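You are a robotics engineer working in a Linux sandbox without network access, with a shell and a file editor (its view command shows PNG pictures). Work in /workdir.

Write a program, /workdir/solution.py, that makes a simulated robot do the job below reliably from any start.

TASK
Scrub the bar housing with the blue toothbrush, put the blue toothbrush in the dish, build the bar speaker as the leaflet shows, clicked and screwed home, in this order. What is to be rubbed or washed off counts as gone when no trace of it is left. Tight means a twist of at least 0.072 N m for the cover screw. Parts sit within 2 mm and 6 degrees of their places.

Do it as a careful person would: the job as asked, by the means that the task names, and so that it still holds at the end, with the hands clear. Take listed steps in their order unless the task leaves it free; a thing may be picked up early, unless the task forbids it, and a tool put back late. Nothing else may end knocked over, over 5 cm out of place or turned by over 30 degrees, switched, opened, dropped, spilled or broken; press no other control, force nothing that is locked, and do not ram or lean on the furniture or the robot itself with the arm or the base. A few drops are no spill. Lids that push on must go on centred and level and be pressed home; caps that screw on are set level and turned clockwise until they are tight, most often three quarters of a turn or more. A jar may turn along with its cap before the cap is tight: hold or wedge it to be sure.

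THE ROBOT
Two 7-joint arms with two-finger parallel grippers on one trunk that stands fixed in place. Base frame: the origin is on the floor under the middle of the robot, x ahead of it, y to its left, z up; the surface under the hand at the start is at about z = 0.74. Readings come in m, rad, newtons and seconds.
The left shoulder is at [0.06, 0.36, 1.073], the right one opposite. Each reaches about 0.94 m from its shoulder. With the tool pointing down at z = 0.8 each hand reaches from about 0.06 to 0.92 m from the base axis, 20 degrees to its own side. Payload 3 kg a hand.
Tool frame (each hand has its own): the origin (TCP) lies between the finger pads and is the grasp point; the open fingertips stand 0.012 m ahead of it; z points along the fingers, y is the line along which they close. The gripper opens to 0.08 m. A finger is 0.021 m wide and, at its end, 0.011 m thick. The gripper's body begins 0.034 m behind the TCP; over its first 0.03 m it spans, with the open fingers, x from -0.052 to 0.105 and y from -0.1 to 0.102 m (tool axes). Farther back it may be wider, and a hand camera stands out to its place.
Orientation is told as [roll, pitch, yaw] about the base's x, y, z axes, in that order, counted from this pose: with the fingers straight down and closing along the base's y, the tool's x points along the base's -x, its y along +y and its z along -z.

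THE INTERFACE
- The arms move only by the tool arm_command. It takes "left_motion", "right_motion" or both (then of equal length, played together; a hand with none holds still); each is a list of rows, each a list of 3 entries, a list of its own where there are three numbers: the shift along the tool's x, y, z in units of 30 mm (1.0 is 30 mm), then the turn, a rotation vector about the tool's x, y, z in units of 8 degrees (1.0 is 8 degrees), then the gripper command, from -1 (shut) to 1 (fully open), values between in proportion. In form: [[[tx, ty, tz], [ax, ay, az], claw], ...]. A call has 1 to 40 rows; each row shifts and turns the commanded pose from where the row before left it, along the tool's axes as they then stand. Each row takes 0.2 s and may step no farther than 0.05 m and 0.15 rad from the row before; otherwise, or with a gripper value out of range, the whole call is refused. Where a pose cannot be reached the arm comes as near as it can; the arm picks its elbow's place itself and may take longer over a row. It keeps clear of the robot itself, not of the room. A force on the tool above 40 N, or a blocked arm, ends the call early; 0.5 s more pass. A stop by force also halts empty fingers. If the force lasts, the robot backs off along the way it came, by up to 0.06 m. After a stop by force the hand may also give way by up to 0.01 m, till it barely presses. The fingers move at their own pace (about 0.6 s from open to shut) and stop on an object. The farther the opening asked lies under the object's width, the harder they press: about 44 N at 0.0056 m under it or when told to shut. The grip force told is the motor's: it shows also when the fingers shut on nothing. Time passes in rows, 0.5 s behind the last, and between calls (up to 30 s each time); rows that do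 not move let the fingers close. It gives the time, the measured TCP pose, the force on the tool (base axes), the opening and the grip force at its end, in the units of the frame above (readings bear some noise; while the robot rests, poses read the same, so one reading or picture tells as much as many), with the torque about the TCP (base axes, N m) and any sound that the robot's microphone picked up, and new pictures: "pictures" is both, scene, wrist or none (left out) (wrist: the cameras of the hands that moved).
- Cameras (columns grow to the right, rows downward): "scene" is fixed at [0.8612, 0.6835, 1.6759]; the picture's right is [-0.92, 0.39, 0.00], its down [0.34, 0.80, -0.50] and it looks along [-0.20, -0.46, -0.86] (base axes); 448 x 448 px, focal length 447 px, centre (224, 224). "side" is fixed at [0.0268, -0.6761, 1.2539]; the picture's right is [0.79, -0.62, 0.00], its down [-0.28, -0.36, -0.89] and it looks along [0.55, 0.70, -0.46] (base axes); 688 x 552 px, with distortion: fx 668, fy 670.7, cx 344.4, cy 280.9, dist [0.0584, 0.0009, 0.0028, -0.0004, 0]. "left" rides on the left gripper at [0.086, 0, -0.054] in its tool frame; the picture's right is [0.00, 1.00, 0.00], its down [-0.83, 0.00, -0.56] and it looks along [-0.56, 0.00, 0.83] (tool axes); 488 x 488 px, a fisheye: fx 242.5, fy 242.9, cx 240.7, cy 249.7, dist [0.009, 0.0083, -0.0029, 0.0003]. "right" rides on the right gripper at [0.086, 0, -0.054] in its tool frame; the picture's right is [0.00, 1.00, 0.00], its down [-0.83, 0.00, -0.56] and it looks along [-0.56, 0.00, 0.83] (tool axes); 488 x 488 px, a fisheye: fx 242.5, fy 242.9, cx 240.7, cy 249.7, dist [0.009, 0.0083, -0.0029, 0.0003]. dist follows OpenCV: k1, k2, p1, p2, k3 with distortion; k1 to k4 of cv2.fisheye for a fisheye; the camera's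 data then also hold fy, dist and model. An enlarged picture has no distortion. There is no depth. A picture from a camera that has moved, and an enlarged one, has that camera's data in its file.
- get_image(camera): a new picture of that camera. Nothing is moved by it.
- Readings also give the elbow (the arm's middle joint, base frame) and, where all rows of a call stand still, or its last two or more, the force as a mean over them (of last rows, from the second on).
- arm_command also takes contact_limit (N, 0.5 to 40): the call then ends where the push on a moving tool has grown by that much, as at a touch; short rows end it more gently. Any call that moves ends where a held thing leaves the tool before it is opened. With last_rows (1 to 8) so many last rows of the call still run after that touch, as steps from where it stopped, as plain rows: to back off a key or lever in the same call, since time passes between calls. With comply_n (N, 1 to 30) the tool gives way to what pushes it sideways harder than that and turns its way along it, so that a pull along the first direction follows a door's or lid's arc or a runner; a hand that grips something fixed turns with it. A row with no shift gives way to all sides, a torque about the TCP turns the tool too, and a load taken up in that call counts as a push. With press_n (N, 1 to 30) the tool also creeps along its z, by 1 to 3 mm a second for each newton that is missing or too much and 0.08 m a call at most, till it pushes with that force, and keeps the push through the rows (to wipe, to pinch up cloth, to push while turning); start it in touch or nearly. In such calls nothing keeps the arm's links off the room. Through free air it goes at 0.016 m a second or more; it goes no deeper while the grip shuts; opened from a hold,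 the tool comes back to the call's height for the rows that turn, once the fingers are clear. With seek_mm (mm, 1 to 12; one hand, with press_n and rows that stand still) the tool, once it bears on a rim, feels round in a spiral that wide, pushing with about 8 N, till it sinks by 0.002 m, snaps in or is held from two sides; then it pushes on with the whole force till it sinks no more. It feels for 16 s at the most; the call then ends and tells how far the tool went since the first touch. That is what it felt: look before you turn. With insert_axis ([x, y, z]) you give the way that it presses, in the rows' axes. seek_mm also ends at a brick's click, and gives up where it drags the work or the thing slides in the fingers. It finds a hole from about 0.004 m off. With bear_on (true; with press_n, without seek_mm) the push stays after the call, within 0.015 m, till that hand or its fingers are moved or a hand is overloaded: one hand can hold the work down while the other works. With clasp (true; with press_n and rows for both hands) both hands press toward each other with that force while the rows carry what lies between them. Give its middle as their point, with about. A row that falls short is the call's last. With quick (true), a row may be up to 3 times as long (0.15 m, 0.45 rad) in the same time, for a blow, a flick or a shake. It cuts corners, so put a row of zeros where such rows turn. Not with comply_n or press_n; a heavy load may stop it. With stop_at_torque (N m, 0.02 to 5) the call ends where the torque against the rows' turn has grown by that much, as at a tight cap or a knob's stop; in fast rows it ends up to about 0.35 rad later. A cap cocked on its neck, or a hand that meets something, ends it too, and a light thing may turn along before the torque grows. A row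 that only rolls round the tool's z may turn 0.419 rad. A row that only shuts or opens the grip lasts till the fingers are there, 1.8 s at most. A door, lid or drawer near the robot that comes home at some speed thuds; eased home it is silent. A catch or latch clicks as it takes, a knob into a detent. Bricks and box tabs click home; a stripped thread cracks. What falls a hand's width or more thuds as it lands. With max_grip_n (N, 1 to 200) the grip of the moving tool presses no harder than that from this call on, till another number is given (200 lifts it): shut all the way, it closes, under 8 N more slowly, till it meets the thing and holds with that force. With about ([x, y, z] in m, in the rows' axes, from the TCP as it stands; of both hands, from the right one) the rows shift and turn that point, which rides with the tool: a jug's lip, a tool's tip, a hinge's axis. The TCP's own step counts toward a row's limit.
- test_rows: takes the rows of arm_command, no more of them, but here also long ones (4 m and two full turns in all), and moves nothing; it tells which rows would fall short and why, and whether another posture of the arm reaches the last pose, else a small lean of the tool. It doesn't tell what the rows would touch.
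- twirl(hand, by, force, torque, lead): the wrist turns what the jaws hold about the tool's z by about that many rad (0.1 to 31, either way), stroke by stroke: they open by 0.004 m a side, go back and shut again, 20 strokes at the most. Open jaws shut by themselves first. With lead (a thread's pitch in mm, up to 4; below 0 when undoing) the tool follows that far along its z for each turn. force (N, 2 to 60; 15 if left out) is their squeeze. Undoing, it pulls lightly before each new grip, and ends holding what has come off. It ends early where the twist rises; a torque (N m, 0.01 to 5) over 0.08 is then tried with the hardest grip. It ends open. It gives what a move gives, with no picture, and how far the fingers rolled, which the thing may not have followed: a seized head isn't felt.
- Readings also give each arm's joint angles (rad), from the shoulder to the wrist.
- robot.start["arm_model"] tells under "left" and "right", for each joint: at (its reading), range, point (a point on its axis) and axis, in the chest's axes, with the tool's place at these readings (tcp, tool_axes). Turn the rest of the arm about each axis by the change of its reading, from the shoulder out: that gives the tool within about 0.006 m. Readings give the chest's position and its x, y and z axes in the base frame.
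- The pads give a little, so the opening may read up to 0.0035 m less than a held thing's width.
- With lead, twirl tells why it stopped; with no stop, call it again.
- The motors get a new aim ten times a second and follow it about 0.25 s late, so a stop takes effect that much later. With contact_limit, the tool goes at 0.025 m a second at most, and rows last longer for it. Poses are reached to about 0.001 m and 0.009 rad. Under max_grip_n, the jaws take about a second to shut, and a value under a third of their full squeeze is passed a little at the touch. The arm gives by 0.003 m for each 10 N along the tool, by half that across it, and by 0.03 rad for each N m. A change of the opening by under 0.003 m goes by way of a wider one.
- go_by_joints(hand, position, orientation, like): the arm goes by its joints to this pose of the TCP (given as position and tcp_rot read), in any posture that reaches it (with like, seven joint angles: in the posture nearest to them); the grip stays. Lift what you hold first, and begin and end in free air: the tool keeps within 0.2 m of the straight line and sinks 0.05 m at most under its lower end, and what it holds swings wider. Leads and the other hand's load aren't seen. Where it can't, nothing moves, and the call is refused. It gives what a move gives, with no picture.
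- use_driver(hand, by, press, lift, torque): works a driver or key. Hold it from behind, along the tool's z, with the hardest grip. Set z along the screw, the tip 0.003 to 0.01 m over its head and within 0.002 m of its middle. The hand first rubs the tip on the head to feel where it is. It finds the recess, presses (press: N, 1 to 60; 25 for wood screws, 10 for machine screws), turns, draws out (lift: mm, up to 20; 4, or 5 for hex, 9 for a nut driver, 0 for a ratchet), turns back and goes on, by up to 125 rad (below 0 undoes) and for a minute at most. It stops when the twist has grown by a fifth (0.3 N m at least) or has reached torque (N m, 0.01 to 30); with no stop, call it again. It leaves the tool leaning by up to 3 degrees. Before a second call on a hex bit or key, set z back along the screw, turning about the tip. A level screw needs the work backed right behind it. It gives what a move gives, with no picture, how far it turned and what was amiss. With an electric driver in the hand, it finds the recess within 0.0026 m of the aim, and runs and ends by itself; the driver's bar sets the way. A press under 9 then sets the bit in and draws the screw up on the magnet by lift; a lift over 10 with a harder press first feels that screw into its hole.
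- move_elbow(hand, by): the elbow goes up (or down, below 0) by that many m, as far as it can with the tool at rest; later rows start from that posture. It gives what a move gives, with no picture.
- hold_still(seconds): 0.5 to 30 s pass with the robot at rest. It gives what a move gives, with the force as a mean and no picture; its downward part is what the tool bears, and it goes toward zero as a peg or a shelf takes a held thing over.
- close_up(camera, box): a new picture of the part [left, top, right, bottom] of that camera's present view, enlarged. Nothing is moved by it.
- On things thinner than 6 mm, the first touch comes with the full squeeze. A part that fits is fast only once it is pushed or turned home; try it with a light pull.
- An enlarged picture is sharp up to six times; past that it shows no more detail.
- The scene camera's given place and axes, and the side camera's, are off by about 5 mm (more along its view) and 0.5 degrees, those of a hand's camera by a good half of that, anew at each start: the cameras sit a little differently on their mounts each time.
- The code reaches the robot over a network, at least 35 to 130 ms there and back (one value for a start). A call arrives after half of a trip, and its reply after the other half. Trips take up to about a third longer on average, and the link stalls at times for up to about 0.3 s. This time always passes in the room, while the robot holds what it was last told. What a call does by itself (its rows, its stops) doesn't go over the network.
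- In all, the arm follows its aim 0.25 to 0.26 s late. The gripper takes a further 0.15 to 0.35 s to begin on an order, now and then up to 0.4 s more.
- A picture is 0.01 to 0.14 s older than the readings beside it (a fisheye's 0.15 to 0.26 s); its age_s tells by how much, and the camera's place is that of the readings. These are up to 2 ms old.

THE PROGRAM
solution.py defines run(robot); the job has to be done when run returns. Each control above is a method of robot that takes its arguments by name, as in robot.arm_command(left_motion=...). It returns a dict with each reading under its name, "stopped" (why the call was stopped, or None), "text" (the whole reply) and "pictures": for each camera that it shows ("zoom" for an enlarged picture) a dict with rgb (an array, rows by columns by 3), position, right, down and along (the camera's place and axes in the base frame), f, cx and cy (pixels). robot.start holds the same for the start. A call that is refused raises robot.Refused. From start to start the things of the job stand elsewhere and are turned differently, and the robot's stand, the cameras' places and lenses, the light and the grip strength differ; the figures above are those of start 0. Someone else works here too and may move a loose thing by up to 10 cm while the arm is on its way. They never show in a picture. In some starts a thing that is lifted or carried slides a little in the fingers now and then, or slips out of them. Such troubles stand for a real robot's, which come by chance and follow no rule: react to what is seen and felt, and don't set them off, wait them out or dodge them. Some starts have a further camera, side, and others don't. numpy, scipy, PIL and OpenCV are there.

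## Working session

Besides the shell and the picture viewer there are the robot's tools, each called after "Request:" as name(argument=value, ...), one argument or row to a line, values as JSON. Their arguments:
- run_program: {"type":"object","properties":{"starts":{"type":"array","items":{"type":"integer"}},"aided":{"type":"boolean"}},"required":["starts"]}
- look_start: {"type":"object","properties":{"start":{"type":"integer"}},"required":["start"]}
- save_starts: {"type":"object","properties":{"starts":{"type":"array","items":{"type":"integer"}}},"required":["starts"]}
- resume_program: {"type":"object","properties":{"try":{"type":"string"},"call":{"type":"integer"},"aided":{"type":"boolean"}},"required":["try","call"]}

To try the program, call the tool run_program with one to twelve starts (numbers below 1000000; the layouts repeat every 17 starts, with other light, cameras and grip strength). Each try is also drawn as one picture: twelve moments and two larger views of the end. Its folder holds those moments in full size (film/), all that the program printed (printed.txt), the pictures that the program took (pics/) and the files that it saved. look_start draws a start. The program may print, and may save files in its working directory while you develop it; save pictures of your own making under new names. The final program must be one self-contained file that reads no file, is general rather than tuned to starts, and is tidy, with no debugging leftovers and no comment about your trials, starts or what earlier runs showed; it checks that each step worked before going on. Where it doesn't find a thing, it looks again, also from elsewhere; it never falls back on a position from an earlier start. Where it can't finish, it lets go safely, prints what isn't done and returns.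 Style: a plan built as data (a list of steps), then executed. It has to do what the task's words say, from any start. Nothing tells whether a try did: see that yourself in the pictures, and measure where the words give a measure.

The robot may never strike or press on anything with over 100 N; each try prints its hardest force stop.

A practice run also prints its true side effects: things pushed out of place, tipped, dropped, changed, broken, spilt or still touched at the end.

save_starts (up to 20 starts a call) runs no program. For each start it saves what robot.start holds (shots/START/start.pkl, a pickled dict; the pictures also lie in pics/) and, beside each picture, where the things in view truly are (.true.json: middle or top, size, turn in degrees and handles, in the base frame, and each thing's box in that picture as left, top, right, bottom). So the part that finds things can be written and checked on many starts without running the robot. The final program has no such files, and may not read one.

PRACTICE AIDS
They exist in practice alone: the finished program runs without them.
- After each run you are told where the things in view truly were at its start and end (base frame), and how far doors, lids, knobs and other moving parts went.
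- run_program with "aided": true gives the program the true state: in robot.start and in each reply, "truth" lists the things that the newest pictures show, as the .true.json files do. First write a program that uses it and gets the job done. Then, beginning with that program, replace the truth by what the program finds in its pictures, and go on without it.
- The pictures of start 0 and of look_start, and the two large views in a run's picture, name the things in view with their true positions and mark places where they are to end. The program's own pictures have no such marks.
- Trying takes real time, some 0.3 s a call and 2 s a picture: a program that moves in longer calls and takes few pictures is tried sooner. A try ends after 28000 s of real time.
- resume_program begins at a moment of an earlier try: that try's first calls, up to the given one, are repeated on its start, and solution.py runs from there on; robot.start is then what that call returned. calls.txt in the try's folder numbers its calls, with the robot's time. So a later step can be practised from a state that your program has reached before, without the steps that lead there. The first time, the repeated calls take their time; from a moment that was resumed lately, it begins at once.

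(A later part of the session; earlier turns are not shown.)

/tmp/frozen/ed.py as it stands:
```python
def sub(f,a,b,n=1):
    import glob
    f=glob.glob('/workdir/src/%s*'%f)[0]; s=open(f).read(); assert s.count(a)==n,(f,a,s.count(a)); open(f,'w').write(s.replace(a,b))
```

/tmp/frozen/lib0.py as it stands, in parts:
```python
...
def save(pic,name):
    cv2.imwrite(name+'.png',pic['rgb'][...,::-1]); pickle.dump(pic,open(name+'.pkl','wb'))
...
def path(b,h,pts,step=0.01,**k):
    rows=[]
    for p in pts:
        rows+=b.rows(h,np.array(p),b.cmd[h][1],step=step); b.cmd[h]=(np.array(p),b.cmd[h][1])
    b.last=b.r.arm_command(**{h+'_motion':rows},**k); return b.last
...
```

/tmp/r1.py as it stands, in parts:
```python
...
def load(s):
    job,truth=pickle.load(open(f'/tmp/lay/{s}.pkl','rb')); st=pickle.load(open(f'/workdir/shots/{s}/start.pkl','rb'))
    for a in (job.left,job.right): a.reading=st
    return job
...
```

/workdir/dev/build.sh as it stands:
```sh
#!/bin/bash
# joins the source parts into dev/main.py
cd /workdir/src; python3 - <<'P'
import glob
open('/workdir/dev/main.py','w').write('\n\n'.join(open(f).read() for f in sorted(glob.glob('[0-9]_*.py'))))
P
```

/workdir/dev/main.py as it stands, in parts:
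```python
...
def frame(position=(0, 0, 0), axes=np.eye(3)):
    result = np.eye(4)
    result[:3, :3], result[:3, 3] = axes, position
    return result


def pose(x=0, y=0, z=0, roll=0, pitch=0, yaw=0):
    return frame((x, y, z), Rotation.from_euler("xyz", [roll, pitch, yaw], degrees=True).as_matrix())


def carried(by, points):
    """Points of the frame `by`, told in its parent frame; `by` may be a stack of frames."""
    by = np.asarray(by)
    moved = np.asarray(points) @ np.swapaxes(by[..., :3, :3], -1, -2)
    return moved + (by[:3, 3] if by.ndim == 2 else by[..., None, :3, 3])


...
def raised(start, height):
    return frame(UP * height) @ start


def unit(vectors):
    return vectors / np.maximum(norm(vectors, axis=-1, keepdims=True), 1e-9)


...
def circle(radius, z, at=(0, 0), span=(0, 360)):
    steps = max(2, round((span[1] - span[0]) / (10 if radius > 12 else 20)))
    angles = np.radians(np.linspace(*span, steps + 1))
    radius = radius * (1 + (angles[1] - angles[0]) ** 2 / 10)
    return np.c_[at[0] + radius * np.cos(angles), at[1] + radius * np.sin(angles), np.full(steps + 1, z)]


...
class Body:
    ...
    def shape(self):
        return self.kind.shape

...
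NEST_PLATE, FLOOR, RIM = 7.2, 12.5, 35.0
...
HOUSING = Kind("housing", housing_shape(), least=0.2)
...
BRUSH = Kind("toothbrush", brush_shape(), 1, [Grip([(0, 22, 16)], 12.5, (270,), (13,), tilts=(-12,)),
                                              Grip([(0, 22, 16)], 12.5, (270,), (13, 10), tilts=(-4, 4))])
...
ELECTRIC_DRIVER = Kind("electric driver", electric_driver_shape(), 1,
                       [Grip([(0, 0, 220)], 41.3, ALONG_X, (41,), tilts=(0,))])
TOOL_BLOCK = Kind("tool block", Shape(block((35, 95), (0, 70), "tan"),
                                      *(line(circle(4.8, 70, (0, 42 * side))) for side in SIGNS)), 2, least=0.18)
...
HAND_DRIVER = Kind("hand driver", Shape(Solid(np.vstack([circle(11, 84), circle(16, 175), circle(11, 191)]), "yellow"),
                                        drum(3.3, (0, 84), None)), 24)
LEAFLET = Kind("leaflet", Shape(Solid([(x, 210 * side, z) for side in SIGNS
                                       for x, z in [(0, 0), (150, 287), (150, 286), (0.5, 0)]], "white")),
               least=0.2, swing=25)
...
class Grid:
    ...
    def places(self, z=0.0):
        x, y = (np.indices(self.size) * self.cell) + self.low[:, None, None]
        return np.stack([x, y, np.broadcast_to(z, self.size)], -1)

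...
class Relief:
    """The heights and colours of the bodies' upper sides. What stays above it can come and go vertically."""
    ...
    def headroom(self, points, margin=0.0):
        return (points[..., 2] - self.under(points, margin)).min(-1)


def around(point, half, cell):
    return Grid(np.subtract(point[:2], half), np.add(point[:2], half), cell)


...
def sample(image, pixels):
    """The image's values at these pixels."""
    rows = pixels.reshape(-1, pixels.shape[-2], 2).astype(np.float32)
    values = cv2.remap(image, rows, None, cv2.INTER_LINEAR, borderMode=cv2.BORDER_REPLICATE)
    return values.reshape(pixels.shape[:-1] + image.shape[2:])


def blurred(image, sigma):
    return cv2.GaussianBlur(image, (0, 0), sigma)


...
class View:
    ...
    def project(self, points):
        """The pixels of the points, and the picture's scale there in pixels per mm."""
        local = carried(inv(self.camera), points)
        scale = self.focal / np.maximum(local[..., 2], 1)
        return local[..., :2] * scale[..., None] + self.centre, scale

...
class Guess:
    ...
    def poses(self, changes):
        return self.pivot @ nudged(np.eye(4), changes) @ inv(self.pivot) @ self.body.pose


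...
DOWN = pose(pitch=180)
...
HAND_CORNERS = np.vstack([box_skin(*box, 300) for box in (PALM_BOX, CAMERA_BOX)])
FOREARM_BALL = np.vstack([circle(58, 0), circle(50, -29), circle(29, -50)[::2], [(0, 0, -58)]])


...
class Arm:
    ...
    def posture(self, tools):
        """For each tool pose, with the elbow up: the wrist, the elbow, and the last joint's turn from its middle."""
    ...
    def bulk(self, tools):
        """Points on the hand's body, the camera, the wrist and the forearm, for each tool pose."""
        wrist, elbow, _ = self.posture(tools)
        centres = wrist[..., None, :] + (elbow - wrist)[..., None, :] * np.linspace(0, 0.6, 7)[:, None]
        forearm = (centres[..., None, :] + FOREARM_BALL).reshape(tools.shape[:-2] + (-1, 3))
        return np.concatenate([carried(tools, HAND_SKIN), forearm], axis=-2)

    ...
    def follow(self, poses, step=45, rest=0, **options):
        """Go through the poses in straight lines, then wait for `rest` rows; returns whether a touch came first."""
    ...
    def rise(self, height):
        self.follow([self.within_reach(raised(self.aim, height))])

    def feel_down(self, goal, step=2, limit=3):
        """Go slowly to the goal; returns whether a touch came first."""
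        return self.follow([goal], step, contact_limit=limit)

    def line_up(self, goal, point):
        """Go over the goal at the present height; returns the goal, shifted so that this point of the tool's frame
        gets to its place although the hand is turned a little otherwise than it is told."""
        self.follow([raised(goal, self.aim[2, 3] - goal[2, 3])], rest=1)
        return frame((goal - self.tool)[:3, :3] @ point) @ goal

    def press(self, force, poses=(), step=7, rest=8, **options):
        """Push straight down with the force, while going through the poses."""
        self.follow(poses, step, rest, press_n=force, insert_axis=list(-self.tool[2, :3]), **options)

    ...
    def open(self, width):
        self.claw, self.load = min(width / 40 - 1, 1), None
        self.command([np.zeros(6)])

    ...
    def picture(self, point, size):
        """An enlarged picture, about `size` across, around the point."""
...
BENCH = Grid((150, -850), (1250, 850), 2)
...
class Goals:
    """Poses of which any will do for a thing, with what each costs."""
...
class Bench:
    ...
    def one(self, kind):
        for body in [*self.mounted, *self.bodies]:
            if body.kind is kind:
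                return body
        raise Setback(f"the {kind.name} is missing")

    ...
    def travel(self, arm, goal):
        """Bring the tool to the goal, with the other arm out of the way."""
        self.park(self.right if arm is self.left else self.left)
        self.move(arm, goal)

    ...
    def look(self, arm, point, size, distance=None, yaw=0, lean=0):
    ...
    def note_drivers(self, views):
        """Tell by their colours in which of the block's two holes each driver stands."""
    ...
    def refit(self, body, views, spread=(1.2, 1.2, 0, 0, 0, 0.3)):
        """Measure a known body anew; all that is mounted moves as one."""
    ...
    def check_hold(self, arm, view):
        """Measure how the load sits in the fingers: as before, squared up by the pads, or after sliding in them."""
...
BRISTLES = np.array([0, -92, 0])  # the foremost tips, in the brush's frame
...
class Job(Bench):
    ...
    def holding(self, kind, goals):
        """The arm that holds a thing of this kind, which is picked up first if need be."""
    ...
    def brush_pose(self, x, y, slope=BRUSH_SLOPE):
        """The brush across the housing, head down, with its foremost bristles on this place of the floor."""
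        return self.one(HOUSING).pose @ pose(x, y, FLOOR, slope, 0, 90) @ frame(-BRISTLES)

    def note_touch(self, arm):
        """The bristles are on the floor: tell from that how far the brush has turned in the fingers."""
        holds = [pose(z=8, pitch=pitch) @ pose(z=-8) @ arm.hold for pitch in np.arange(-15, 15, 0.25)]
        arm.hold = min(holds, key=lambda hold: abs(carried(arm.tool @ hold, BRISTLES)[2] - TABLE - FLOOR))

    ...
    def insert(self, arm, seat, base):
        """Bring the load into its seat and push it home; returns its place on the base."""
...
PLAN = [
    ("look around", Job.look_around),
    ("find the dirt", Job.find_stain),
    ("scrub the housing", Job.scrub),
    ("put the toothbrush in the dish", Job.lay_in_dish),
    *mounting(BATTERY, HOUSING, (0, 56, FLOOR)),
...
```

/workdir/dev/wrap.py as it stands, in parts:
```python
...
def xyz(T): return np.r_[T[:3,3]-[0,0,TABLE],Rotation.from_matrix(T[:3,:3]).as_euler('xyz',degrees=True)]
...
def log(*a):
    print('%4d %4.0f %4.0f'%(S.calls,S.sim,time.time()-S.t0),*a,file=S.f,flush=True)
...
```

```bash
cd /workdir && W=165 dev/lgm 054_start15 1 2 | head -120
```

```text
 67 152 561 STEP 1 find the dirt
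 67 152 567 dirt 1330 [-28. -72. 12.7] [40. 86. 12.7]
 67 152 567 STEP 2 scrub the housing
 68 185 583 . arm l 10 [782.6 81.7 159.4] [ 0.1 23.9 -119.7] F [-0.8 0.1 -0.6] o80.1 q21,53,8 
 70 187 587 pic v022 left
 70 187 588 search toothbrush | [809.9 129.3 9.5 0.1 0. -0. ] e0.85 c0.94 q0.76 v022
 70 187 589 grasp toothbrush left [ 0. 23.1 14.9 0. -12. -90. ] open 22 cost 4.1
 71 191 591 . arm l 1 [782.5 81.5 159.5] [ 0.1 24. -119.8] F [-0.5 -0.5 0.8] o22.4 q21,53,8 
 72 193 593 . arm l 7 [809.1 153.1 63.3] [ -0.1 -11.9 -90. ] F [ 0. 0.1 -0.3] o22.4 q1,63,20 
 74 195 596 pic v023 left
 74 195 597 fit toothbrush [809.9 129.3 10.1 0.4 0. -0. ] d [-0. 0. 0.6 0.2 0. -0. ] e0.81 c0.93 o0.93 n1410 v022 v023
 75 196 598 . arm l 1 [810.5 151.9 56. ] [ 0. -11.8 -90. ] F [-0.2 0.3 0. ] o22.4 q1,64,20 
 76 199 601 . arm l 7 conta=4 [809.8 151.9 25.8] [ 0. -11.8 -90.1] F [-0.4 -0.3 0.3] o22.4 q2,68,19 
 77 200 602 . arm l 1 [809.8 152. 25.8] [ 0. -11.8 -90. ] F [-0.5 -0.3 0.6] o12.2 q2,68,19 
 79 205 608 . arm l 16 [462.6 -87.5 126.7] [-0.1 24.9 -0.2] F [ 0.4 -0.5 -0.1] o12.2 q32,35,13 
 80 206 609 . arm l 1 conta=6 [464.5 -86.3 124. ] [-0.2 24.9 -0.2] F [ 0.6 0.5 -0.7] o12.2 q32,35,13 
 82 207 613 pic v024 left
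 82 207 613 fit toothbrush [473.3 -86.3 98. 36.7 -0.1 90. ] d [ 0.2 0. 0. 0.2 -0.2 0.2] e0.74 c0.70 o1.00 n510 v024
 83 209 615 . arm l 2 [464.4 -86.3 124.1] [-0.2 24.9 -0.2] F [-0.8 -0.4 -0.4] o12.2 q32,35,13 
 84 211 617 . arm l 5 conta=3 [463.9 -87.5 103.7] [-0.2 24.9 -0.3] F [ 0.1 -0.8 -0.4] o12.2 q32,37,13 
 85 212 619 . arm l 7 conta=2 [463.6 -86.3 96.2] [-0.2 24.9 -0.2] F [ 0. 0.1 -0.8] o12.2 q32,38,13 TOUCH
 86 220 627 . arm l 36 press=2 [463.9 -87.1 83.3] [-0.3 24.9 -0.3] F [-0.8 -0.7 1.2] o12.3 q32,39,13 
 87 221 629 . arm l 1 [464. -86.5 102.8] [-0.2 25.1 -0.3] F [ 0. 0.1 -0.4] o12.3 q32,37,13 
 88 223 631 . arm l 6 [464.1 -87.4 126.6] [ 0. 32. -0.2] F [ 0.6 -0.5 -0.7] o12.3 q30,39,14 
 89 224 632 . arm l 1 conta=6 [465.3 -87.1 122.7] [ 0. 32. -0.2] F [-0.1 0.4 -0.5] o12.3 q30,39,14 
 91 225 635 pic v025 left
 91 225 636 fit toothbrush [474.1 -87.3 97.6 35.1 0.1 89.8] d [ 0.9 -0.1 0.4 -0.3 -2.1 -0.2] e0.60 c0.70 o1.00 n515 v025
 92 227 637 . arm l 2 [464.3 -86.6 123.6] [ 0.3 33.9 0. ] F [-0.7 0.1 -0.4] o12.3 q30,40,14 
 93 228 639 . arm l 4 conta=3 [464.5 -86.2 103.6] [ 0.3 33.8 0. ] F [-0.2 -0.1 0.2] o12.3 q30,42,14 
 94 230 641 . arm l 8 conta=2 [464.4 -86.5 97.2] [ 0.3 33.8 0. ] F [-1. -0.2 0.1] o12.3 q30,43,14 TOUCH
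 95 238 652 . arm l 36 press=2 [464.2 -86.7 88.3] [ 0.1 33.9 0.3] F [-1.3 0.6 2.3] o12.2 q30,43,14 
 96 239 653 . arm l 1 [463.9 -86. 108.3] [ 0.2 34.1 0.4] F [ 1. -0.2 -0.1] o12.2 q30,41,14 
 97 240 655 . arm l 5 [465.2 -75.9 125.7] [ 0.2 37.5 0. ] F [ 0.1 -0.8 -0.4] o12.2 q28,41,15 
 98 241 656 . arm l 1 conta=6 [465.3 -75.9 123.3] [ 0.2 37.5 0. ] F [0.3 0.5 0.1] o12.2 q28,41,15 
 100 243 660 pic v026 left
 100 243 661 fit toothbrush [474.8 -75.9 99.5 35.8 -0.4 89.7] d [ 2. 0. 1.6 0.3 -1.2 -0.1] e0.75 c0.63 o0.70 n405 v026
 101 244 662 . arm l 2 [463.1 -76. 123.2] [ 0. 38.4 -0.1] F [-0.4 0.4 0. ] o12.2 q28,42,15 
 102 246 664 . arm l 5 conta=3 [463.3 -75.8 101.2] [ 0. 38.4 -0.1] F [ 0.1 -1. 0.1] o12.2 q28,44,15 
 103 248 666 . arm l 7 conta=2 [463.1 -76.2 94.9] [ 0.1 38.4 -0.1] F [ 0.1 -0.3 -0.2] o12.2 q28,44,15 TOUCH
 104 256 679 . arm l 36 press=2 [463. -75.5 87. ] [ 0. 38.7 -0.1] F [0.7 0.2 1.5] o12.2 q28,45,15 
 105 256 681 . arm l 1 [463.1 -75.5 105.9] [ 0.1 38.7 0. ] F [-0.7 0.4 -0.7] o12.2 q28,43,15 
 106 258 683 . arm l 5 [463.4 -76. 124.5] [-0.4 41.2 -0.3] F [ 0.4 0.7 -0.2] o12.2 q27,43,15 
 107 259 684 . arm l 1 conta=6 [463.2 -76.1 120.5] [-0.4 41.2 -0.3] F [-0.9 -0.4 0.6] o12.2 q27,43,15 
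 109 261 688 pic v027 left
 109 261 689 fit toothbrush [472.5 -76.4 97.4 35.4 0.1 89.6] d [ 0.4 -0.1 0.3 -0.1 -1.2 -0.2] e0.68 c0.65 o1.00 n370 v027
 110 262 691 . arm l 2 [463.7 -75.5 121.4] [-0.6 42.4 -0.1] F [-0.2 0. 0. ] o12.2 q27,44,16 
 111 264 693 . arm l 5 conta=3 [463.4 -75.2 100.9] [-0.6 42.4 -0.1] F [ 0. -0.2 -0.1] o12.2 q27,46,15 
 112 266 696 . arm l 8 conta=2 [463.4 -75.2 92.6] [-0.6 42.4 -0.1] F [-0.8 -0.3 -0.3] o12.2 q27,47,15 TOUCH
 113 274 708 . arm l 36 press=2 [463.2 -75. 80.8] [-0.6 42.5 -0.1] F [ 0.2 -0.5 0. ] o12.2 q27,48,15 
 114 274 710 . arm l 1 [463.3 -74.9 100.2] [-0.5 42.5 -0.1] F [ 0.1 0.6 -1.3] o12.2 q27,46,15 
 115 276 713 . arm l 5 [471. -86.5 117.8] [ 0. 39. 0.4] F [-0.1 -0.3 0.1] o12.2 q28,45,15 
 116 278 714 . arm l 3 conta=6 [470.9 -86.7 105.8] [ 0. 39.1 0.4] F [-0.4 0.6 0.2] o12.2 q28,46,15 
 118 279 718 pic v028 left
 118 279 718 fit toothbrush [483.1 -86.6 85. 25.9 -0.3 90.4] d [ 0.3 0.1 0.3 0.1 -1.1 0.3] e0.69 c0.47 o1.00 n340 v028
 119 281 720 . arm l 2 [471.1 -86.7 105.6] [-0.2 40.1 -0.2] F [-0.4 0.9 -0.5] o12.2 q28,47,15 
 120 282 722 . arm l 5 conta=3 [471.2 -87.3 85. ] [-0.1 40.1 -0.2] F [ 0.3 -1. -0.9] o12.2 q28,49,15 
 121 284 725 . arm l 7 conta=2 [471.5 -87.6 76.5] [-0.2 40.1 -0.2] F [-0.9 0.3 -0.4] o12.2 q28,50,15 TOUCH
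 122 292 735 . arm l 36 press=2 [471.1 -87.2 61.7] [-0.2 40.1 -0.2] F [-0.8 0.7 -0.8] o12.2 q29,51,15 
 123 293 737 . arm l 1 [470.4 -87.4 80.8] [-0.1 40.1 -0.1] F [-0.5 0.4 -0.6] o12.2 q28,49,15 
 124 294 739 . arm l 5 [470.7 -86.6 114.3] [-0.6 45.8 -0.5] F [-0.5 -0.3 0.2] o12.2 q27,50,16 
 125 296 740 . arm l 3 conta=6 [469.2 -86.6 101. ] [-0.5 45.8 -0.5] F [-0.5 -0.2 0.3] o12.2 q27,51,16 
 127 297 744 pic v029 left
 127 297 744 fit toothbrush [481.1 -86.9 81.4 24.5 0.3 89.5] d [ 0.2 -0.1 0.2 -0.3 -0.6 -0.4] e0.55 c0.49 o1.00 n345 v029
 128 299 746 . arm l 2 [469.4 -87.6 101. ] [ 0.1 46.3 0.4] F [ 1.2 -0.5 0.3] o12.2 q27,51,16 
 129 300 747 . arm l 4 conta=3 [469.9 -86.7 81. ] [ 0.1 46.3 0.4] F [-0.2 0.7 -0.6] o12.2 q27,53,16 
 130 302 749 . arm l 7 conta=2 [469.7 -86.7 72. ] [ 0.1 46.3 0.4] F [-0.3 -0.3 -0.4] o12.2 q27,54,16 TOUCH
 131 310 759 . arm l 36 press=2 [470. -86.7 57. ] [ 0.1 46.1 0.4] F [ 0.5 -0.6 -0.6] o12.2 q28,56,15 
 132 311 761 . arm l 1 [469.4 -86.8 77.2] [ 0.1 46.3 0.4] F [0.7 0.1 0.1] o12.2 q27,53,16 
 133 313 764 . arm l 6 [470.6 -76.2 104.5] [ 0.4 53.9 0.6] F [-0.4 -0.5 -0.4] o12.2 q25,55,17 
 134 314 765 . arm l 1 conta=6 [471. -76.4 100.1] [ 0.2 54.3 0.5] F [ 0.5 0. -0.3] o12.2 q25,56,17 
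 136 316 769 pic v030 left
 136 316 769 fit toothbrush [481.7 -76.4 81.3 24.9 -0.3 90.1] d [ 0.1 0. 0.1 0.1 -0.4 0.2] e0.56 c0.61 o1.00 n330 v030
 137 317 771 . arm l 2 [470.6 -75.1 100.4] [ 0.2 54.3 0.5] F [-1.1 -0.4 -0.1] o12.2 q25,56,17 
 138 318 773 . arm l 4 conta=3 [470.7 -76.4 80.3] [ 0.2 54.3 0.5] F [0.5 0.8 0.4] o12.2 q25,58,17 
 139 320 775 . arm l 7 conta=2 [470.5 -76.5 71.6] [ 0.3 54.3 0.5] F [-0.6 -0.3 0.3] o12.2 q25,59,17 TOUCH
 140 328 786 . arm l 36 press=2 [470.6 -76.1 55.2] [ 0.2 54.3 0.5] F [-0.4 -1. -0.5] o12.3 q26,61,16 
 141 329 788 . arm l 1 [470.7 -76.5 74.6] [ 0.1 54.4 0.1] F [0.3 0.6 0.5] o12.3 q25,59,17 
 142 331 790 . arm l 6 [470.9 -75.7 103.8] [-1.4 62.7 -1.3] F [ 0.2 -0.4 -0.6] o12.3 q24,63,18 
 143 332 791 . arm l 1 conta=6 [471.3 -76.1 99.4] [-1.4 62.7 -1.3] F [ 0.8 -0.4 0.4] o12.3 q24,63,18 
 145 334 795 pic v031 left
 145 334 795 fit toothbrush [481.9 -76.4 81.4 24.8 0.4 89.7] d [ 0.1 -0.1 0. 0.1 -0.2 -0. ] e0.61 c0.73 o1.00 n345 v031
 146 335 796 . arm l 2 [471.4 -76. 99.4] [-1.4 62.6 -1.3] F [-0.6 -0.2 -0.3] o12.2 q24,63,18 
 147 337 798 . arm l 5 conta=3 [470.1 -75.4 78.7] [-1.4 62.7 -1.3] F [-0.2 -0.4 1.5] o12.2 q24,66,18 
 148 338 800 . arm l 7 conta=2 [470.7 -74.3 70.2] [-1.4 62.7 -1.3] F [-0.7 -0.3 0. ] o12.3 q24,67,18 TOUCH
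 149 346 812 . arm l 36 press=2 [470.6 -74.3 66.8] [-1.5 62.9 -1.3] F [-0.9 -0.1 -0.9] o12.2 q24,67,18 
 150 347 814 . arm l 1 [471.8 -74.7 87.4] [-1.6 63. -1.4] F [-0.5 0.3 -0.2] o12.2 q24,65,18 
 151 349 816 . arm l 5 [490.2 -86.6 107.5] [-0.1 64.2 0. ] F [ 0.4 0.1 -0.2] o12.2 q25,72,19 
 152 350 817 . arm l 2 conta=6 [490.4 -86.4 99.8] [-0.1 64.2 0. ] F [-0.1 0.4 -0.1] o12.2 q26,73,19 
 154 352 820 pic v032 left
 154 352 821 fit toothbrush [500.8 -86.6 82. 24.5 -0.3 90. ] d [ 0.1 -0. 0. 0.1 -0.3 0.1] e0.56 c0.66 o1.00 n345 v032
 155 353 822 . arm l 2 [490.2 -86.5 99.5] [-0.3 64.7 -0.1] F [-0.3 0.4 -0.9] o12.2 q26,74,19 
 156 355 824 . arm l 5 conta=3 [490.4 -86.5 78.7] [-0.3 64.7 -0.1] F [ 0.4 0. -0.3] o12.2 q26,77,19 
 157 357 826 . arm l 7 conta=2 [491.3 -86.7 69.6] [-0.3 64.2 0. ] F [ 1. -1.6 -1.3] o12.2 q27,78,19 TOUCH
 158 358 827 . arm l 36 press=2 [496.1 -86.9 70.9] [-0.4 64.7 -0.2] F [-0.6 -1.1 -0.6] o12.2 q28,84,19 left hand out of reach, approached as far as the arm can: row 
 158 358 827 SETBACK the left arm did not get through: out of reach
 159 359 829 . arm l 5 [490.5 -86.4 107.5] [-1.1 64.6 -1. ] F [ 0.5 -0.7 0.1] o12.2 q26,72,17 
 160 360 830 . arm l 2 conta=6 [490.8 -86.6 99.1] [-1.1 64.6 -1. ] F [-0.4 -0.2 0.5] o12.2 q26,73,17 
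 162 362 834 pic v033 left
 162 362 834 fit toothbrush [501.2 -87. 81.3 24.6 0.1 89.9] d [ 0.1 0. 0. 0. -0.2 0.1] e0.57 c0.68 o1.00 n345 v033
 163 363 836 . arm l 2 [489.8 -86.7 99. ] [-1.1 64.5 -1. ] F [-0.7 -0.4 -0.7] o12.2 q26,73,17 
 164 365 837 . arm l 5 conta=3 [489.3 -86.5 78.7] [-1.1 64.5 -1. ] F [0.2 1. 0. ] o12.2 q27,76,17 
 165 367 840 . arm l 8 conta=2 [490.3 -87.3 68.9] [-0.9 63.9 -0.7] F [ 0.2 -2.5 -4.3] o12.3 q27,77,17 TOUCH
 166 368 841 . arm l 36 press=2 [495.6 -86.2 70.4] [-1.1 64.5 -1. ] F [-0.2 -0.2 -0.1] o12.2 q28,82,18 left hand out of reach, approached as far as the arm can: row 
 166 368 841 SETBACK the left arm did not get through: out of reach
 167 370 843 . arm l 5 [490.8 -86.3 106.9] [ 0. 65.3 -0.1] F [0. 0.3 0.6] o12.2 q26,74,18 
 168 371 844 . arm l 2 conta=6 [490.5 -87.5 99.3] [-0.1 65.3 -0.1] F [0.3 0.2 0.3] o12.2 q27,75,18 
 170 372 847 pic v034 left
 170 372 847 fit toothbrush [500.8 -87.6 81.4 25.1 -0.3 89.8] d [ 0.1 -0. 0. -0. -0.3 -0. ] e0.57 c0.69 o1.00 n355 v034
 171 374 849 . arm l 2 [490.4 -86.1 99.2] [-0.1 65.3 -0.1] F [-0.5 0.2 0.3] o12.2 q27,75,18 
 172 375 850 . arm l 4 conta=3 [489.9 -86.8 79.6] [-0.1 65.3 -0.1] F [-0.3 0.4 -0.4] o12.2 q27,78,17 
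 173 377 852 . arm l 8 conta=2 [491.6 -87.2 70.8] [ 0. 65.2 -0.1] F [1.7 1.3 2.9] o12.2 q28,81,18 TOUCH
 174 378 854 . arm l 36 press=2 [494.3 -86.1 71. ] [-0.3 65.4 -0.1] F [-3.2 3.2 6.5] o12.2 q28,85,18 left hand out of reach, approached as far as the arm can: row 1 
 174 378 854 SETBACK the left arm did not get through: out of reach
 175 380 856 . arm l 5 [489.6 -87.4 106.9] [-0.5 65.1 -0.6] F [ 0.8 0. -0.1] o12.2 q28,73,13 
 176 381 858 . arm l 2 conta=6 [489.7 -86.2 99.9] [-0.5 65.1 -0.6] F [-0.1 -0.7 -0.4] o12.2 q28,74,13 
 178 382 861 pic v035 left
 178 382 861 fit toothbrush [500.1 -86.7 82.1 24.7 -0.1 89.7] d [ 0.1 -0.1 0. 0. -0.2 -0. ] e0.58 c0.68 o1.00 n350 v035
 179 384 862 . arm l 2 [490.9 -86.5 99. ] [-0.7 65.5 -0.7] F [0.6 0. 0.2] o12.2 q28,75,14 
 180 385 864 . arm l 4 conta=3 [490.6 -86.4 79.5] [-0.7 65.5 -0.7] F [-0.1 0.7 -0.9] o12.2 q29,79,14 
 181 387 867 . arm l 7 conta=2 [491.4 -86.9 71.7] [-0.6 65.1 -0.7] F [-0.5 -0.2 2.3] o12.2 q29,80,14 TOUCH
```

```bash
cd /workdir && W=230 dev/lgm 054_start3 4 4 | tail -42
```

```text
 106 314 801 . arm r 35 conta=3 [ 770.4 -323.2 197.2] [ 0.3 0.4 90.2] F [ 0.3 0.7 -3.3] o41.9 q2,37,1 TOUCH
 107 316 805 . arm r 8 press=3 [ 770.1 -323.4 197.2] [ 0.2 0.3 90.1] F [ 0.4 1.6 -2.1] o41.9 q2,36,1 
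 109 318 808 . arm r 1 [ 770.2 -323.4 197.3] [ 0.2 0.4 90.1] F [-0.2 0. -0.3] o44.8 q2,36,1 
 110 319 809 . arm r 2 [ 769.9 -322.1 248.2] [ 0.2 0.3 90.1] F [-0.9 0.6 0.2] o44.8 q2,33,1 
 110 319 815 grasp battery right [-15.9 -0.8 21.6 5. -20. -12. ] open 38 cost 22.6
 111 326 819 . arm r 1 [ 769.9 -322.2 247.8] [ 0.2 0.3 90.1] F [-0.4 1.1 -0.2] o38.0 q2,33,1 
 112 331 822 . arm r 17 [ 864.8 -492.3 118.8] [ 4.9 -20. -0.5] F [ 0.7 -0.7 0.1] o38.0 q-5,56,-7 
 113 334 825 . arm r 12 conta=6 [ 866.7 -490.1 71.5] [ 5. -20.8 -0.7] F [ 0.4 0.4 -0.2] o38.0 q-6,61,-6 the right forearm leant on something, up to 26 N
 114 335 827 . hold_still the right forearm leant on something, up to 25 N
 115 335 828 pic v031 right
 115 335 829 fit battery [ 879.8 -484.8 -0. 0. 0. 10.9] d [ 0.1 0.3 -0. -0. 0. -0.7] e0.61 c0.94 o1.00 n1051 v029 v031
 116 337 831 . arm r 1 [ 870. -491.4 71.8] [ 5.2 -21.1 -1.4] F [-0.3 0.5 0.2] o38.0 q-6,62,-6 the right forearm leant on something, up to 48 N hardest press of base, trunk or arm so far: 46 N stopped in row 1 (right hand): the arm
 116 337 831 SETBACK the right arm did not get through: stopped in row 1 (right hand): the arm was blocked (forearm on something outside); the commanded pose is now the measured one
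 117 342 835 . arm r 21 [ 823.8 -429.8 202.1] [ 0. 8.2 135.4] F [-0.1 -1.3 0.1] o38.0 q-11,44,9 the right forearm leant on something, up to 9 N hardest press of base, trunk or arm so far: 46 N
 118 344 836 . hold_still hardest press of base, trunk or arm so far: 46 N
 119 344 838 pic v032 right
 119 344 839 search battery | [ 879.5 -484.9 -0. 0. 0. 11.5] e0.77 c0.95 q0.74 v032
 119 344 845 grasp battery right [-27.1 1.1 22.2 0. 10. 168. ] open 38 cost 24.2
 120 352 850 . arm r 1 [ 823.9 -429.5 202.1] [ 0. 8.2 135.4] F [0.5 1. 0.1] o38.0 q-10,44,9 hardest press of base, trunk or arm so far: 46 N
 121 355 852 . arm r 9 [ 852.9 -490.1 62.5] [ 0. 10. 179.4] F [ 0.1 0.4 -0.7] o38.0 q-20,65,17 hardest press of base, trunk or arm so far: 46 N
 122 356 853 . hold_still hardest press of base, trunk or arm so far: 46 N
 123 356 855 pic v033 right
 123 356 855 fit battery [ 879.3 -485. -0. -0. 0. 11.5] d [-0.2 -0.1 -0. -0. 0. -0. ] e0.72 c0.94 o1.00 n1375 v032 v033
 124 358 857 . arm r 1 [ 852.7 -489.4 51.3] [ 0. 10. 179.9] F [-0.6 0. -0.5] o38.0 q-20,66,17 hardest press of base, trunk or arm so far: 46 N
 125 360 858 . arm r 6 conta=4 [ 860. -489.6 51.8] [ -0.1 11. 179.7] F [0.9 0.7 0.4] o38.0 q-20,67,17 the right forearm leant on something, up to 46 N hardest press of base, trunk or arm so far: 46 N stopped in row 5 (right hand):
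 125 360 858 SETBACK the right arm did not get through: stopped in row 5 (right hand): the arm was blocked (forearm on something outside); the commanded pose is now the measured one
 126 362 861 . arm r 6 [ 847.3 -475.6 105.6] [ 0.2 9.2 164.9] F [ 0.1 0.7 -0.3] o38.0 q-17,58,14 the right forearm leant on something, up to 10 N hardest press of base, trunk or arm so far: 46 N
 127 364 862 . hold_still hardest press of base, trunk or arm so far: 46 N
 128 364 863 pic v034 right
 128 364 864 search battery | [ 879.5 -485. -0. 0. -0. 11.6] e0.76 c0.94 q0.73 v034
 128 364 876 grasp battery right [-15.9 -0.8 21.6 5. -20. -12. ] open 38 cost 27.6
 129 377 883 . arm r 1 [ 847.2 -475.8 105.3] [ 0.2 9.2 165. ] F [-0.2 0.4 -0.2] o38.0 q-18,58,14 hardest press of base, trunk or arm so far: 46 N
 130 382 887 . arm r 22 [ 863.3 -491.2 117.7] [ 5. -19.9 -0.5] F [ 0.4 0.7 -0.1] o38.0 q-7,55,-4 hardest press of base, trunk or arm so far: 46 N
 131 385 889 . arm r 12 conta=6 [ 862.7 -491.6 64. ] [ 5. -20.1 -0.5] F [-0.3 1.3 0.2] o38.0 q-8,61,-3 the right forearm leant on something, up to 10 N hardest press of base, trunk or arm so far: 46 N
 132 387 890 . hold_still the right forearm leant on something, up to 13 N hardest press of base, trunk or arm so far: 46 N
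 133 387 892 pic v035 right
 133 387 892 fit battery [ 879.6 -485. -0. 0. 0. 11.5] d [ 0.1 0. -0. -0. 0. -0.1] e0.63 c0.93 o1.00 n1245 v034 v035
 134 388 894 . arm r 1 [ 867.3 -491.9 62.1] [ 5. -20.9 -0.8] F [0.3 1. 0. ] o38.0 q-8,62,-3 the right forearm leant on something, up to 35 N hardest press of base, trunk or arm so far: 46 N
 135 390 895 . arm r 9 conta=4 [ 867.6 -496.6 60.7] [ 4.8 -21. -1. ] F [ 0.8 -0.2 -0.1] o38.0 q-8,63,-3 the right forearm leant on something, up to 36 N hardest press of base, trunk or arm so far: 46 N stopped in row 2 (right hand
 135 390 895 SETBACK the right arm did not get through: stopped in row 2 (right hand): the arm was blocked (forearm on something outside); the commanded pose is now the measured one
 136 395 899 . arm r 22 [ 824.7 -427.2 202.5] [ 0.1 7.8 135.3] F [-0.4 0.2 -0.2] o38.0 q-12,45,12 the right forearm leant on something, up to 13 N hardest press of base, trunk or arm so far: 46 N
 137 397 900 . hold_still hardest press of base, trunk or arm so far: 46 N
```

```bash
cd /workdir && ls runs/054_start3 runs/054_start3/film | head -60; grep -c . runs/054_start3/calls.txt; sed -n 112,126p runs/054_start3/calls.txt | cut -c1-200
```

```text
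runs/054_start3:
calls.txt
film
film.png
log.txt
pics
printed.txt
s00.pkl
s04.pkl
solution.py
v

runs/054_start3/film:
00_0s.png
01_25s.png
02_38s.png
03_58s.png
04_73s.png
05_100s.png
06_127s.png
07_187s.png
08_233s.png
09_291s.png
10_331s.png
11_397s.png
137
112 330.7 s arm_command
113 333.7 s arm_command
114 335.4 s hold_still
115 335.5 s close_up
116 337.1 s arm_command
117 342.3 s arm_command
118 344.0 s hold_still
119 344.1 s close_up
120 352.2 s arm_command
121 354.7 s arm_command
122 356.4 s hold_still
123 356.5 s close_up
124 358.1 s arm_command
125 359.6 s arm_command
126 361.9 s arm_command
```

View /workdir/runs/054_start3/film.png

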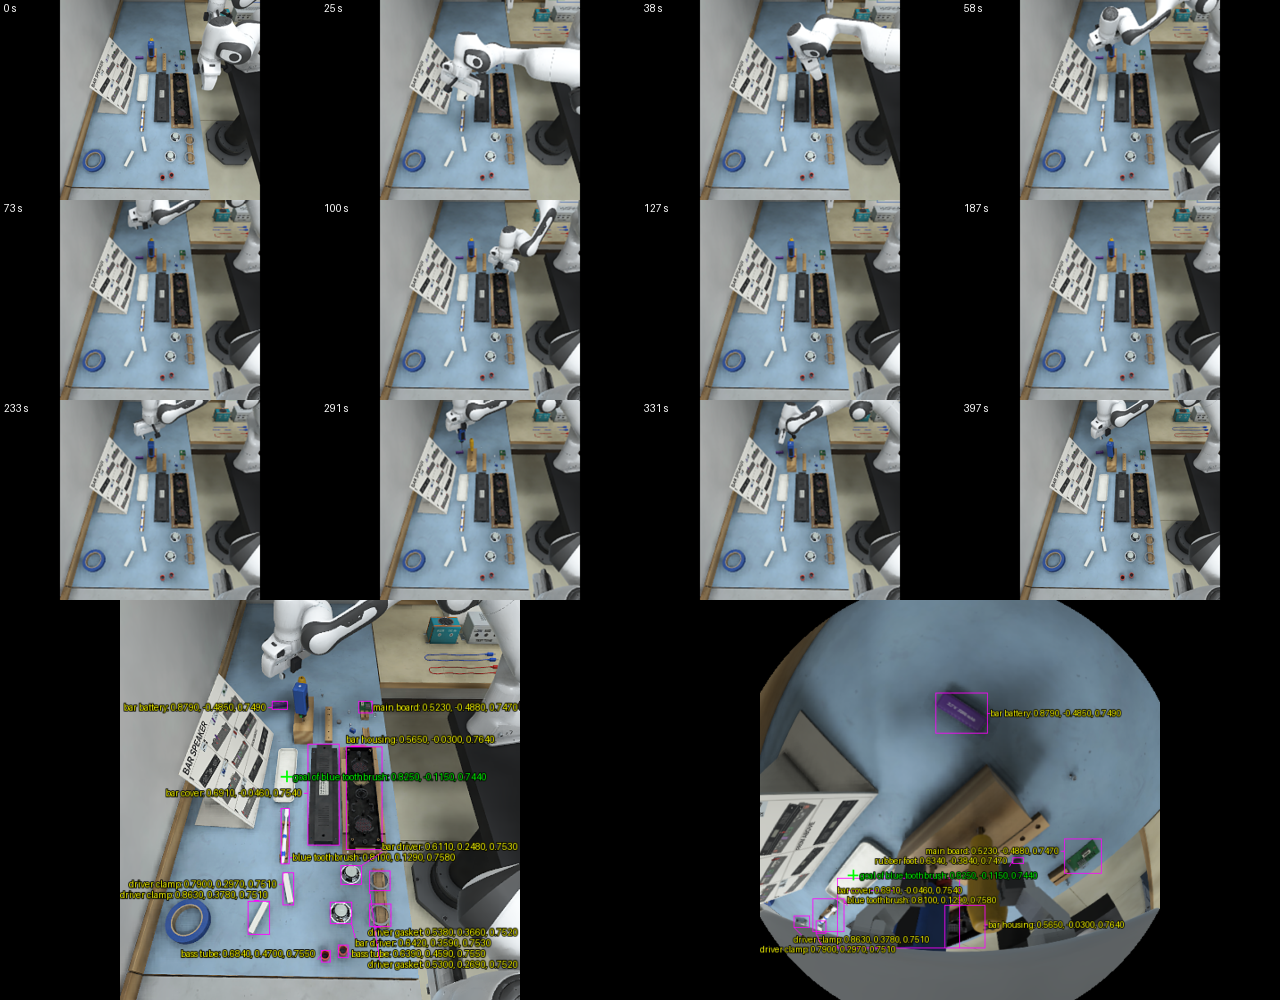

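```bash
cd /workdir && export OMP_NUM_THREADS=1 && cat > /tmp/f1.py <<'E'
import sys; sys.path.insert(0,'/workdir/dev')
from wrap import *
job=pickle.load(open('runs/054_start3/s04.pkl','rb'))[0]
arm=job.right
for b in job.bodies:
    if b.kind in(HAND_DRIVER,ELECTRIC_DRIVER,TOOL_BLOCK): print(b.kind.name,xyz(b.pose))
hd=carried(job.one(HAND_DRIVER).pose,(0,0,191)); ed=carried(job.one(ELECTRIC_DRIVER).pose,(0,0,220))
for p,r in [((866.7,-490.1,71.5),(5,-20.8,-.7)),((862.7,-491.6,64),(5,-20.1,-.5)),((860,-489.6,51.8),(0,11,179.7)),((852.7,-489.4,51.3),(0,10,179.9))]:
    T=frame(np.add(p,(0,0,740)),Rotation.from_euler('xyz',r,degrees=True).as_matrix())@DOWN
    w,e,t=arm.posture(T); f=unit(e-w); lat=unit(np.cross(T[:3,2],w-e)); up=np.cross(lat,f)
    print('wrist',w-[0,0,740],'lat',lat.round(2).tolist(),'up',up.round(2).tolist(),'hd',np.array([f,lat,up])@(hd-w),'ed',np.array([f,lat,up])@(ed-w))
s=pickle.load(open('shots/3/start.pkl','rb'))
print(s['arm_model']['right']['axis'],s['arm_model']['left']['axis'])
E
python3 /tmp/f1.py
```

```text
tool block [ 770.1 -365.2   -0.    -0.     0.    -0.1]
electric driver [ 775.2 -324.3    6.    -0.     0.    -0. ]
hand driver [ 775.2 -408.3    6.    -0.     0.    -0. ]
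wrist [ 714.5 -479.4  236.7] lat [-0.27, -0.94, -0.19] up [-0.4, 0.29, -0.87] hd [-60.1 -76.1  30.5] ed [ -33.4 -160.9   29.4]
wrist [ 712.6 -480.9  231.2] lat [-0.27, -0.94, -0.19] up [-0.41, 0.29, -0.86] hd [-58.8 -79.3  24.8] ed [ -31.7 -164.    24.1]
wrist [ 735.6 -473.3  238.5] lat [-0.18, -0.98, -0.03] up [-0.37, 0.1, -0.92] hd [-42.1 -69.6  30.1] ed [ -18.2 -153.2   11.6]
wrist [ 731.5 -473.3  240.1] lat [-0.18, -0.98, -0.03] up [-0.39, 0.1, -0.92] hd [-46.8 -70.4  29.2] ed [ -22.5 -153.9   11. ]
[[0.0, 0.0, 1.0], [-0.0081, 1.0, 0.0], [-0.6189, -0.005, 0.7855], [-0.0705, 0.9963, -0.0492], [0.9084, 0.0437, -0.4158], [-0.0481, 0.9988, 0.0], [-0.0001, 0.0, -1.0]] [[0.0, 0.0, -1.0], [0.415, 0.9098, 0.0], [0.1008, -0.046, -0.9938], [0.5029, 0.8643, 0.011], [-0.7715, 0.4431, 0.4566], [0.4981, 0.8671, 0.0], [0.0, 0.0, 1.0]]
```

```bash
cd /workdir && python3 -c "
from PIL import Image
a=[Image.open('runs/054_start3/film/'+f).convert('RGB') for f in ['01_25s.png','02_38s.png','10_331s.png']]
print(a[0].size)
w,h=a[0].size
m=Image.new('RGB',(3*w,h))
for i,x in enumerate(a): m.paste(x,(i*w,0))
m.save('/tmp/a.png')"
```

```text
(640, 400)
```

View /tmp/a.png

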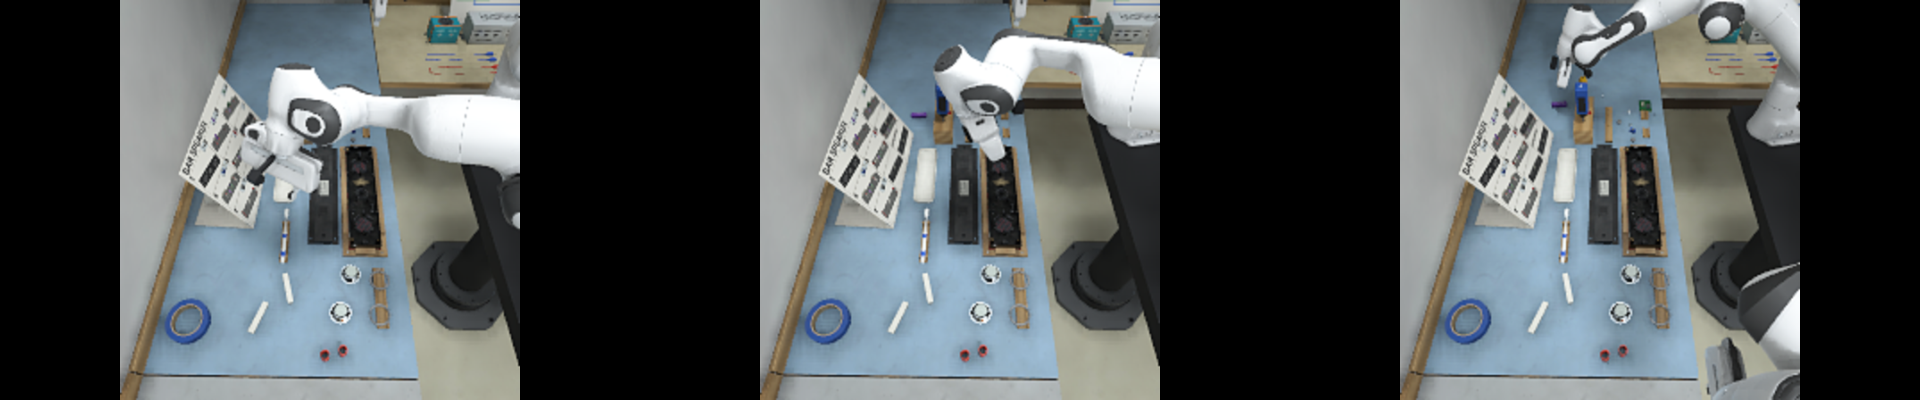

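```bash
cd /workdir && export OMP_NUM_THREADS=1 && cat dev/ed.py && python3 - <<'E'
import sys; sys.path.insert(0,'dev')
from ed import sub
sub('5','''FOREARM_BALL = np.vstack([circle(58, 0), circle(50, -29), circle(29, -50)[::2], [(0, 0, -58)]])
''','''BOWL = np.vstack([circle(1, 0), circle(0.87, -0.5), circle(0.5, -0.87)[::2], [(0, 0, -1)]])
# Balls along the forearm, which bulges inward: their share of the way from wrist to elbow, offset and radius.
FOREARM_BALLS = np.array([*((share / 10, 0, 58) for share in range(7)), (0, 70, 53), (0.17, 85, 38), (0.34, 75, 38)])
''')
sub('5','''        centres = wrist[..., None, :] + (elbow - wrist)[..., None, :] * np.linspace(0, 0.6, 7)[:, None]
        forearm = (centres[..., None, :] + FOREARM_BALL).reshape(tools.shape[:-2] + (-1, 3))
''','''        inward = self.side * unit(np.cross(elbow - wrist, tools[..., :3, 2]))
        centres = wrist[..., None, :] + FOREARM_BALLS[:, :2] @ np.stack([elbow - wrist, inward], axis=-2)
        forearm = (centres[..., None, :] + BOWL * FOREARM_BALLS[:, 2:, None]).reshape(tools.shape[:-2] + (-1, 3))
''')
E
bash dev/build.sh; cat > /tmp/f2.py <<'E'
import sys; sys.path.insert(0,'/workdir/dev')
from wrap import *
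job=pickle.load(open('runs/054_start3/s04.pkl','rb'))[0]
arm=job.right; R=Relief(job.bodies,BENCH)
for p,r in [((866.7,-490.1,71.5),(5,-20.8,-.7)),((862.7,-491.6,64),(5,-20.1,-.5)),((860,-489.6,51.8),(0,11,179.7)),((852.7,-489.4,51.3),(0,10,179.9))]:
    T=frame(np.add(p,(0,0,740)),Rotation.from_euler('xyz',r,degrees=True).as_matrix())@DOWN
    w,e,t=arm.posture(T); print(arm.side*unit(np.cross(e-w,T[:3,2])),[R.headroom(arm.bulk(T),m) for m in (0,7,12)], arm.bulk(T[None]).shape)
E
python3 /tmp/f2.py
```

```text
def sub(f,a,b,n=1):
    import glob
    f=glob.glob('/workdir/src/%s*'%f)[0]; s=open(f).read(); assert s.count(a)==n,(f,a,s.count(a)); open(f,'w').write(s.replace(a,b))
[0.3 0.9 0.2] [np.float64(26.340668854562637), np.float64(6.724016022531373), np.float64(6.724016022531373)] (1, 1331, 3)
[0.3 0.9 0.2] [np.float64(20.697340663422324), np.float64(2.48809749935981), np.float64(-16.51724150118787)] (1, 1331, 3)
[0.2 1.  0. ] [np.float64(-2.2489990925539587), np.float64(-2.2529053425539587), np.float64(-2.2536987995852087)] (1, 1331, 3)
[0.2 1.  0. ] [np.float64(-0.7682396884634954), np.float64(-0.7706810947134954), np.float64(-0.7710473056509954)] (1, 1331, 3)
```

```bash
cd /workdir && export OMP_NUM_THREADS=1 && python3 - <<'E'
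import sys; sys.path.insert(0,'dev')
from ed import sub
sub('5','(0, 70, 53), (0.17, 85, 38), (0.34, 75, 38)])','(0, 65, 60), (0.17, 85, 38), (0.34, 75, 38)])')
sub('7','''        self.refit(self.one(TOOL_BLOCK), views, (2, 2, 0, 0, 0, 1))
        self.refit(self.one(LEAFLET)''','''        self.refit(self.one(TOOL_BLOCK), views, (2, 2, 0, 0, 0, 1))
        self.note_drivers(views)
        self.refit(self.one(LEAFLET)''')
sub('7','''        self.bodies += drivers
''','''        self.bodies = [body for body in self.bodies if body.kind not in (ELECTRIC_DRIVER, HAND_DRIVER)] + drivers
''')
sub('7','''        poses = poses[poses[:, 0, 2] > -0.01]
''','')
E
bash dev/build.sh; cat > dev/x1.py <<'E'
import sys; sys.path.insert(0,'/workdir/dev')
import wrap
from wrap import *
def cells(job):
    H=job.one(HOUSING); v=job.look(job.right,carried(H.pose,(0,-54,FLOOR)),150,180,0,0)
    g=around((0,-54),(40,30),1); P=g.places(FLOOR+.2); t=sample(blurred(v.tint,2),v.project(carried(H.pose,P.reshape(-1,3)))[0][:,None])[:,0]
    y=(t[:,0]-t[:,1]).reshape(P.shape[:2]); y-=np.quantile(y,.1)
    log('CELLS',[[round(float(np.quantile(y[(np.abs(P[...,0]-x)<8)&(np.abs(P[...,1]-yy)<7)],.8)),2) for x in(-19,0,19)] for yy in(-62,-44)])
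def bout(job,arm,y,mode,n=10,depth=1.5,half=24,step=25,x=1):
    goal=job.brush_pose(x,y,37)
    job.travel(arm,raised(goal,30)@inv(arm.hold))
    job.check_hold(arm,arm.picture(carried(arm.load.pose,(0,-20,12)),130))
    tool=arm.line_up(goal@inv(arm.hold),carried(arm.hold,BRISTLES))
    arm.feel_down(raised(tool,10),5); arm.feel_down(raised(tool,-4),limit=2)
    z0=arm.tool[2,3]; along=half*job.one(HOUSING).pose[:3,0]
    if mode=='pos':
        base=raised(arm.aim,-depth); arm.follow([base]+[frame(along*w)@base for w in(1,-1)*n+(0,)],step,rest=3)
    else: arm.press(mode,[frame(along*w)@arm.aim for w in(1,-1)*n+(0,)],step,rest=0)
    z1=arm.tool[2,3]; arm.rise(5); arm.feel_down(raised(arm.aim,-15),limit=2); z2=arm.tool[2,3]
    log('BOUT',y,mode,n,depth,half,step,'z',round(z0-740,1),'sank',round(z0-z1,1),'retouch',round(z0-z2,1))
    job.note_touch(arm); arm.rise(20)
def run(robot,state,todo):
    def act(job):
        arm=job.holding(BRUSH,Goals(job.brush_pose(0,-54)[None],np.zeros(1))); cells(job)
        for a in todo: bout(job,arm,*a); cells(job)
    main.PLAN[2]=('x',act); wrap.run(robot,state=state,last=2,cap=600)
E
cat > solution.py <<'E'
import sys; sys.path.insert(0,'/workdir/dev')
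import x1
def run(robot): x1.run(robot,'/workdir/runs/054_start15/s02.pkl',[(-62,'pos',5),(-62,'pos',5),(-44,1,5),(-44,'pos',5,2.5),(-62,'pos',10,2.5)])
E
python3 dev/check.py
```

```text
long lines []
```

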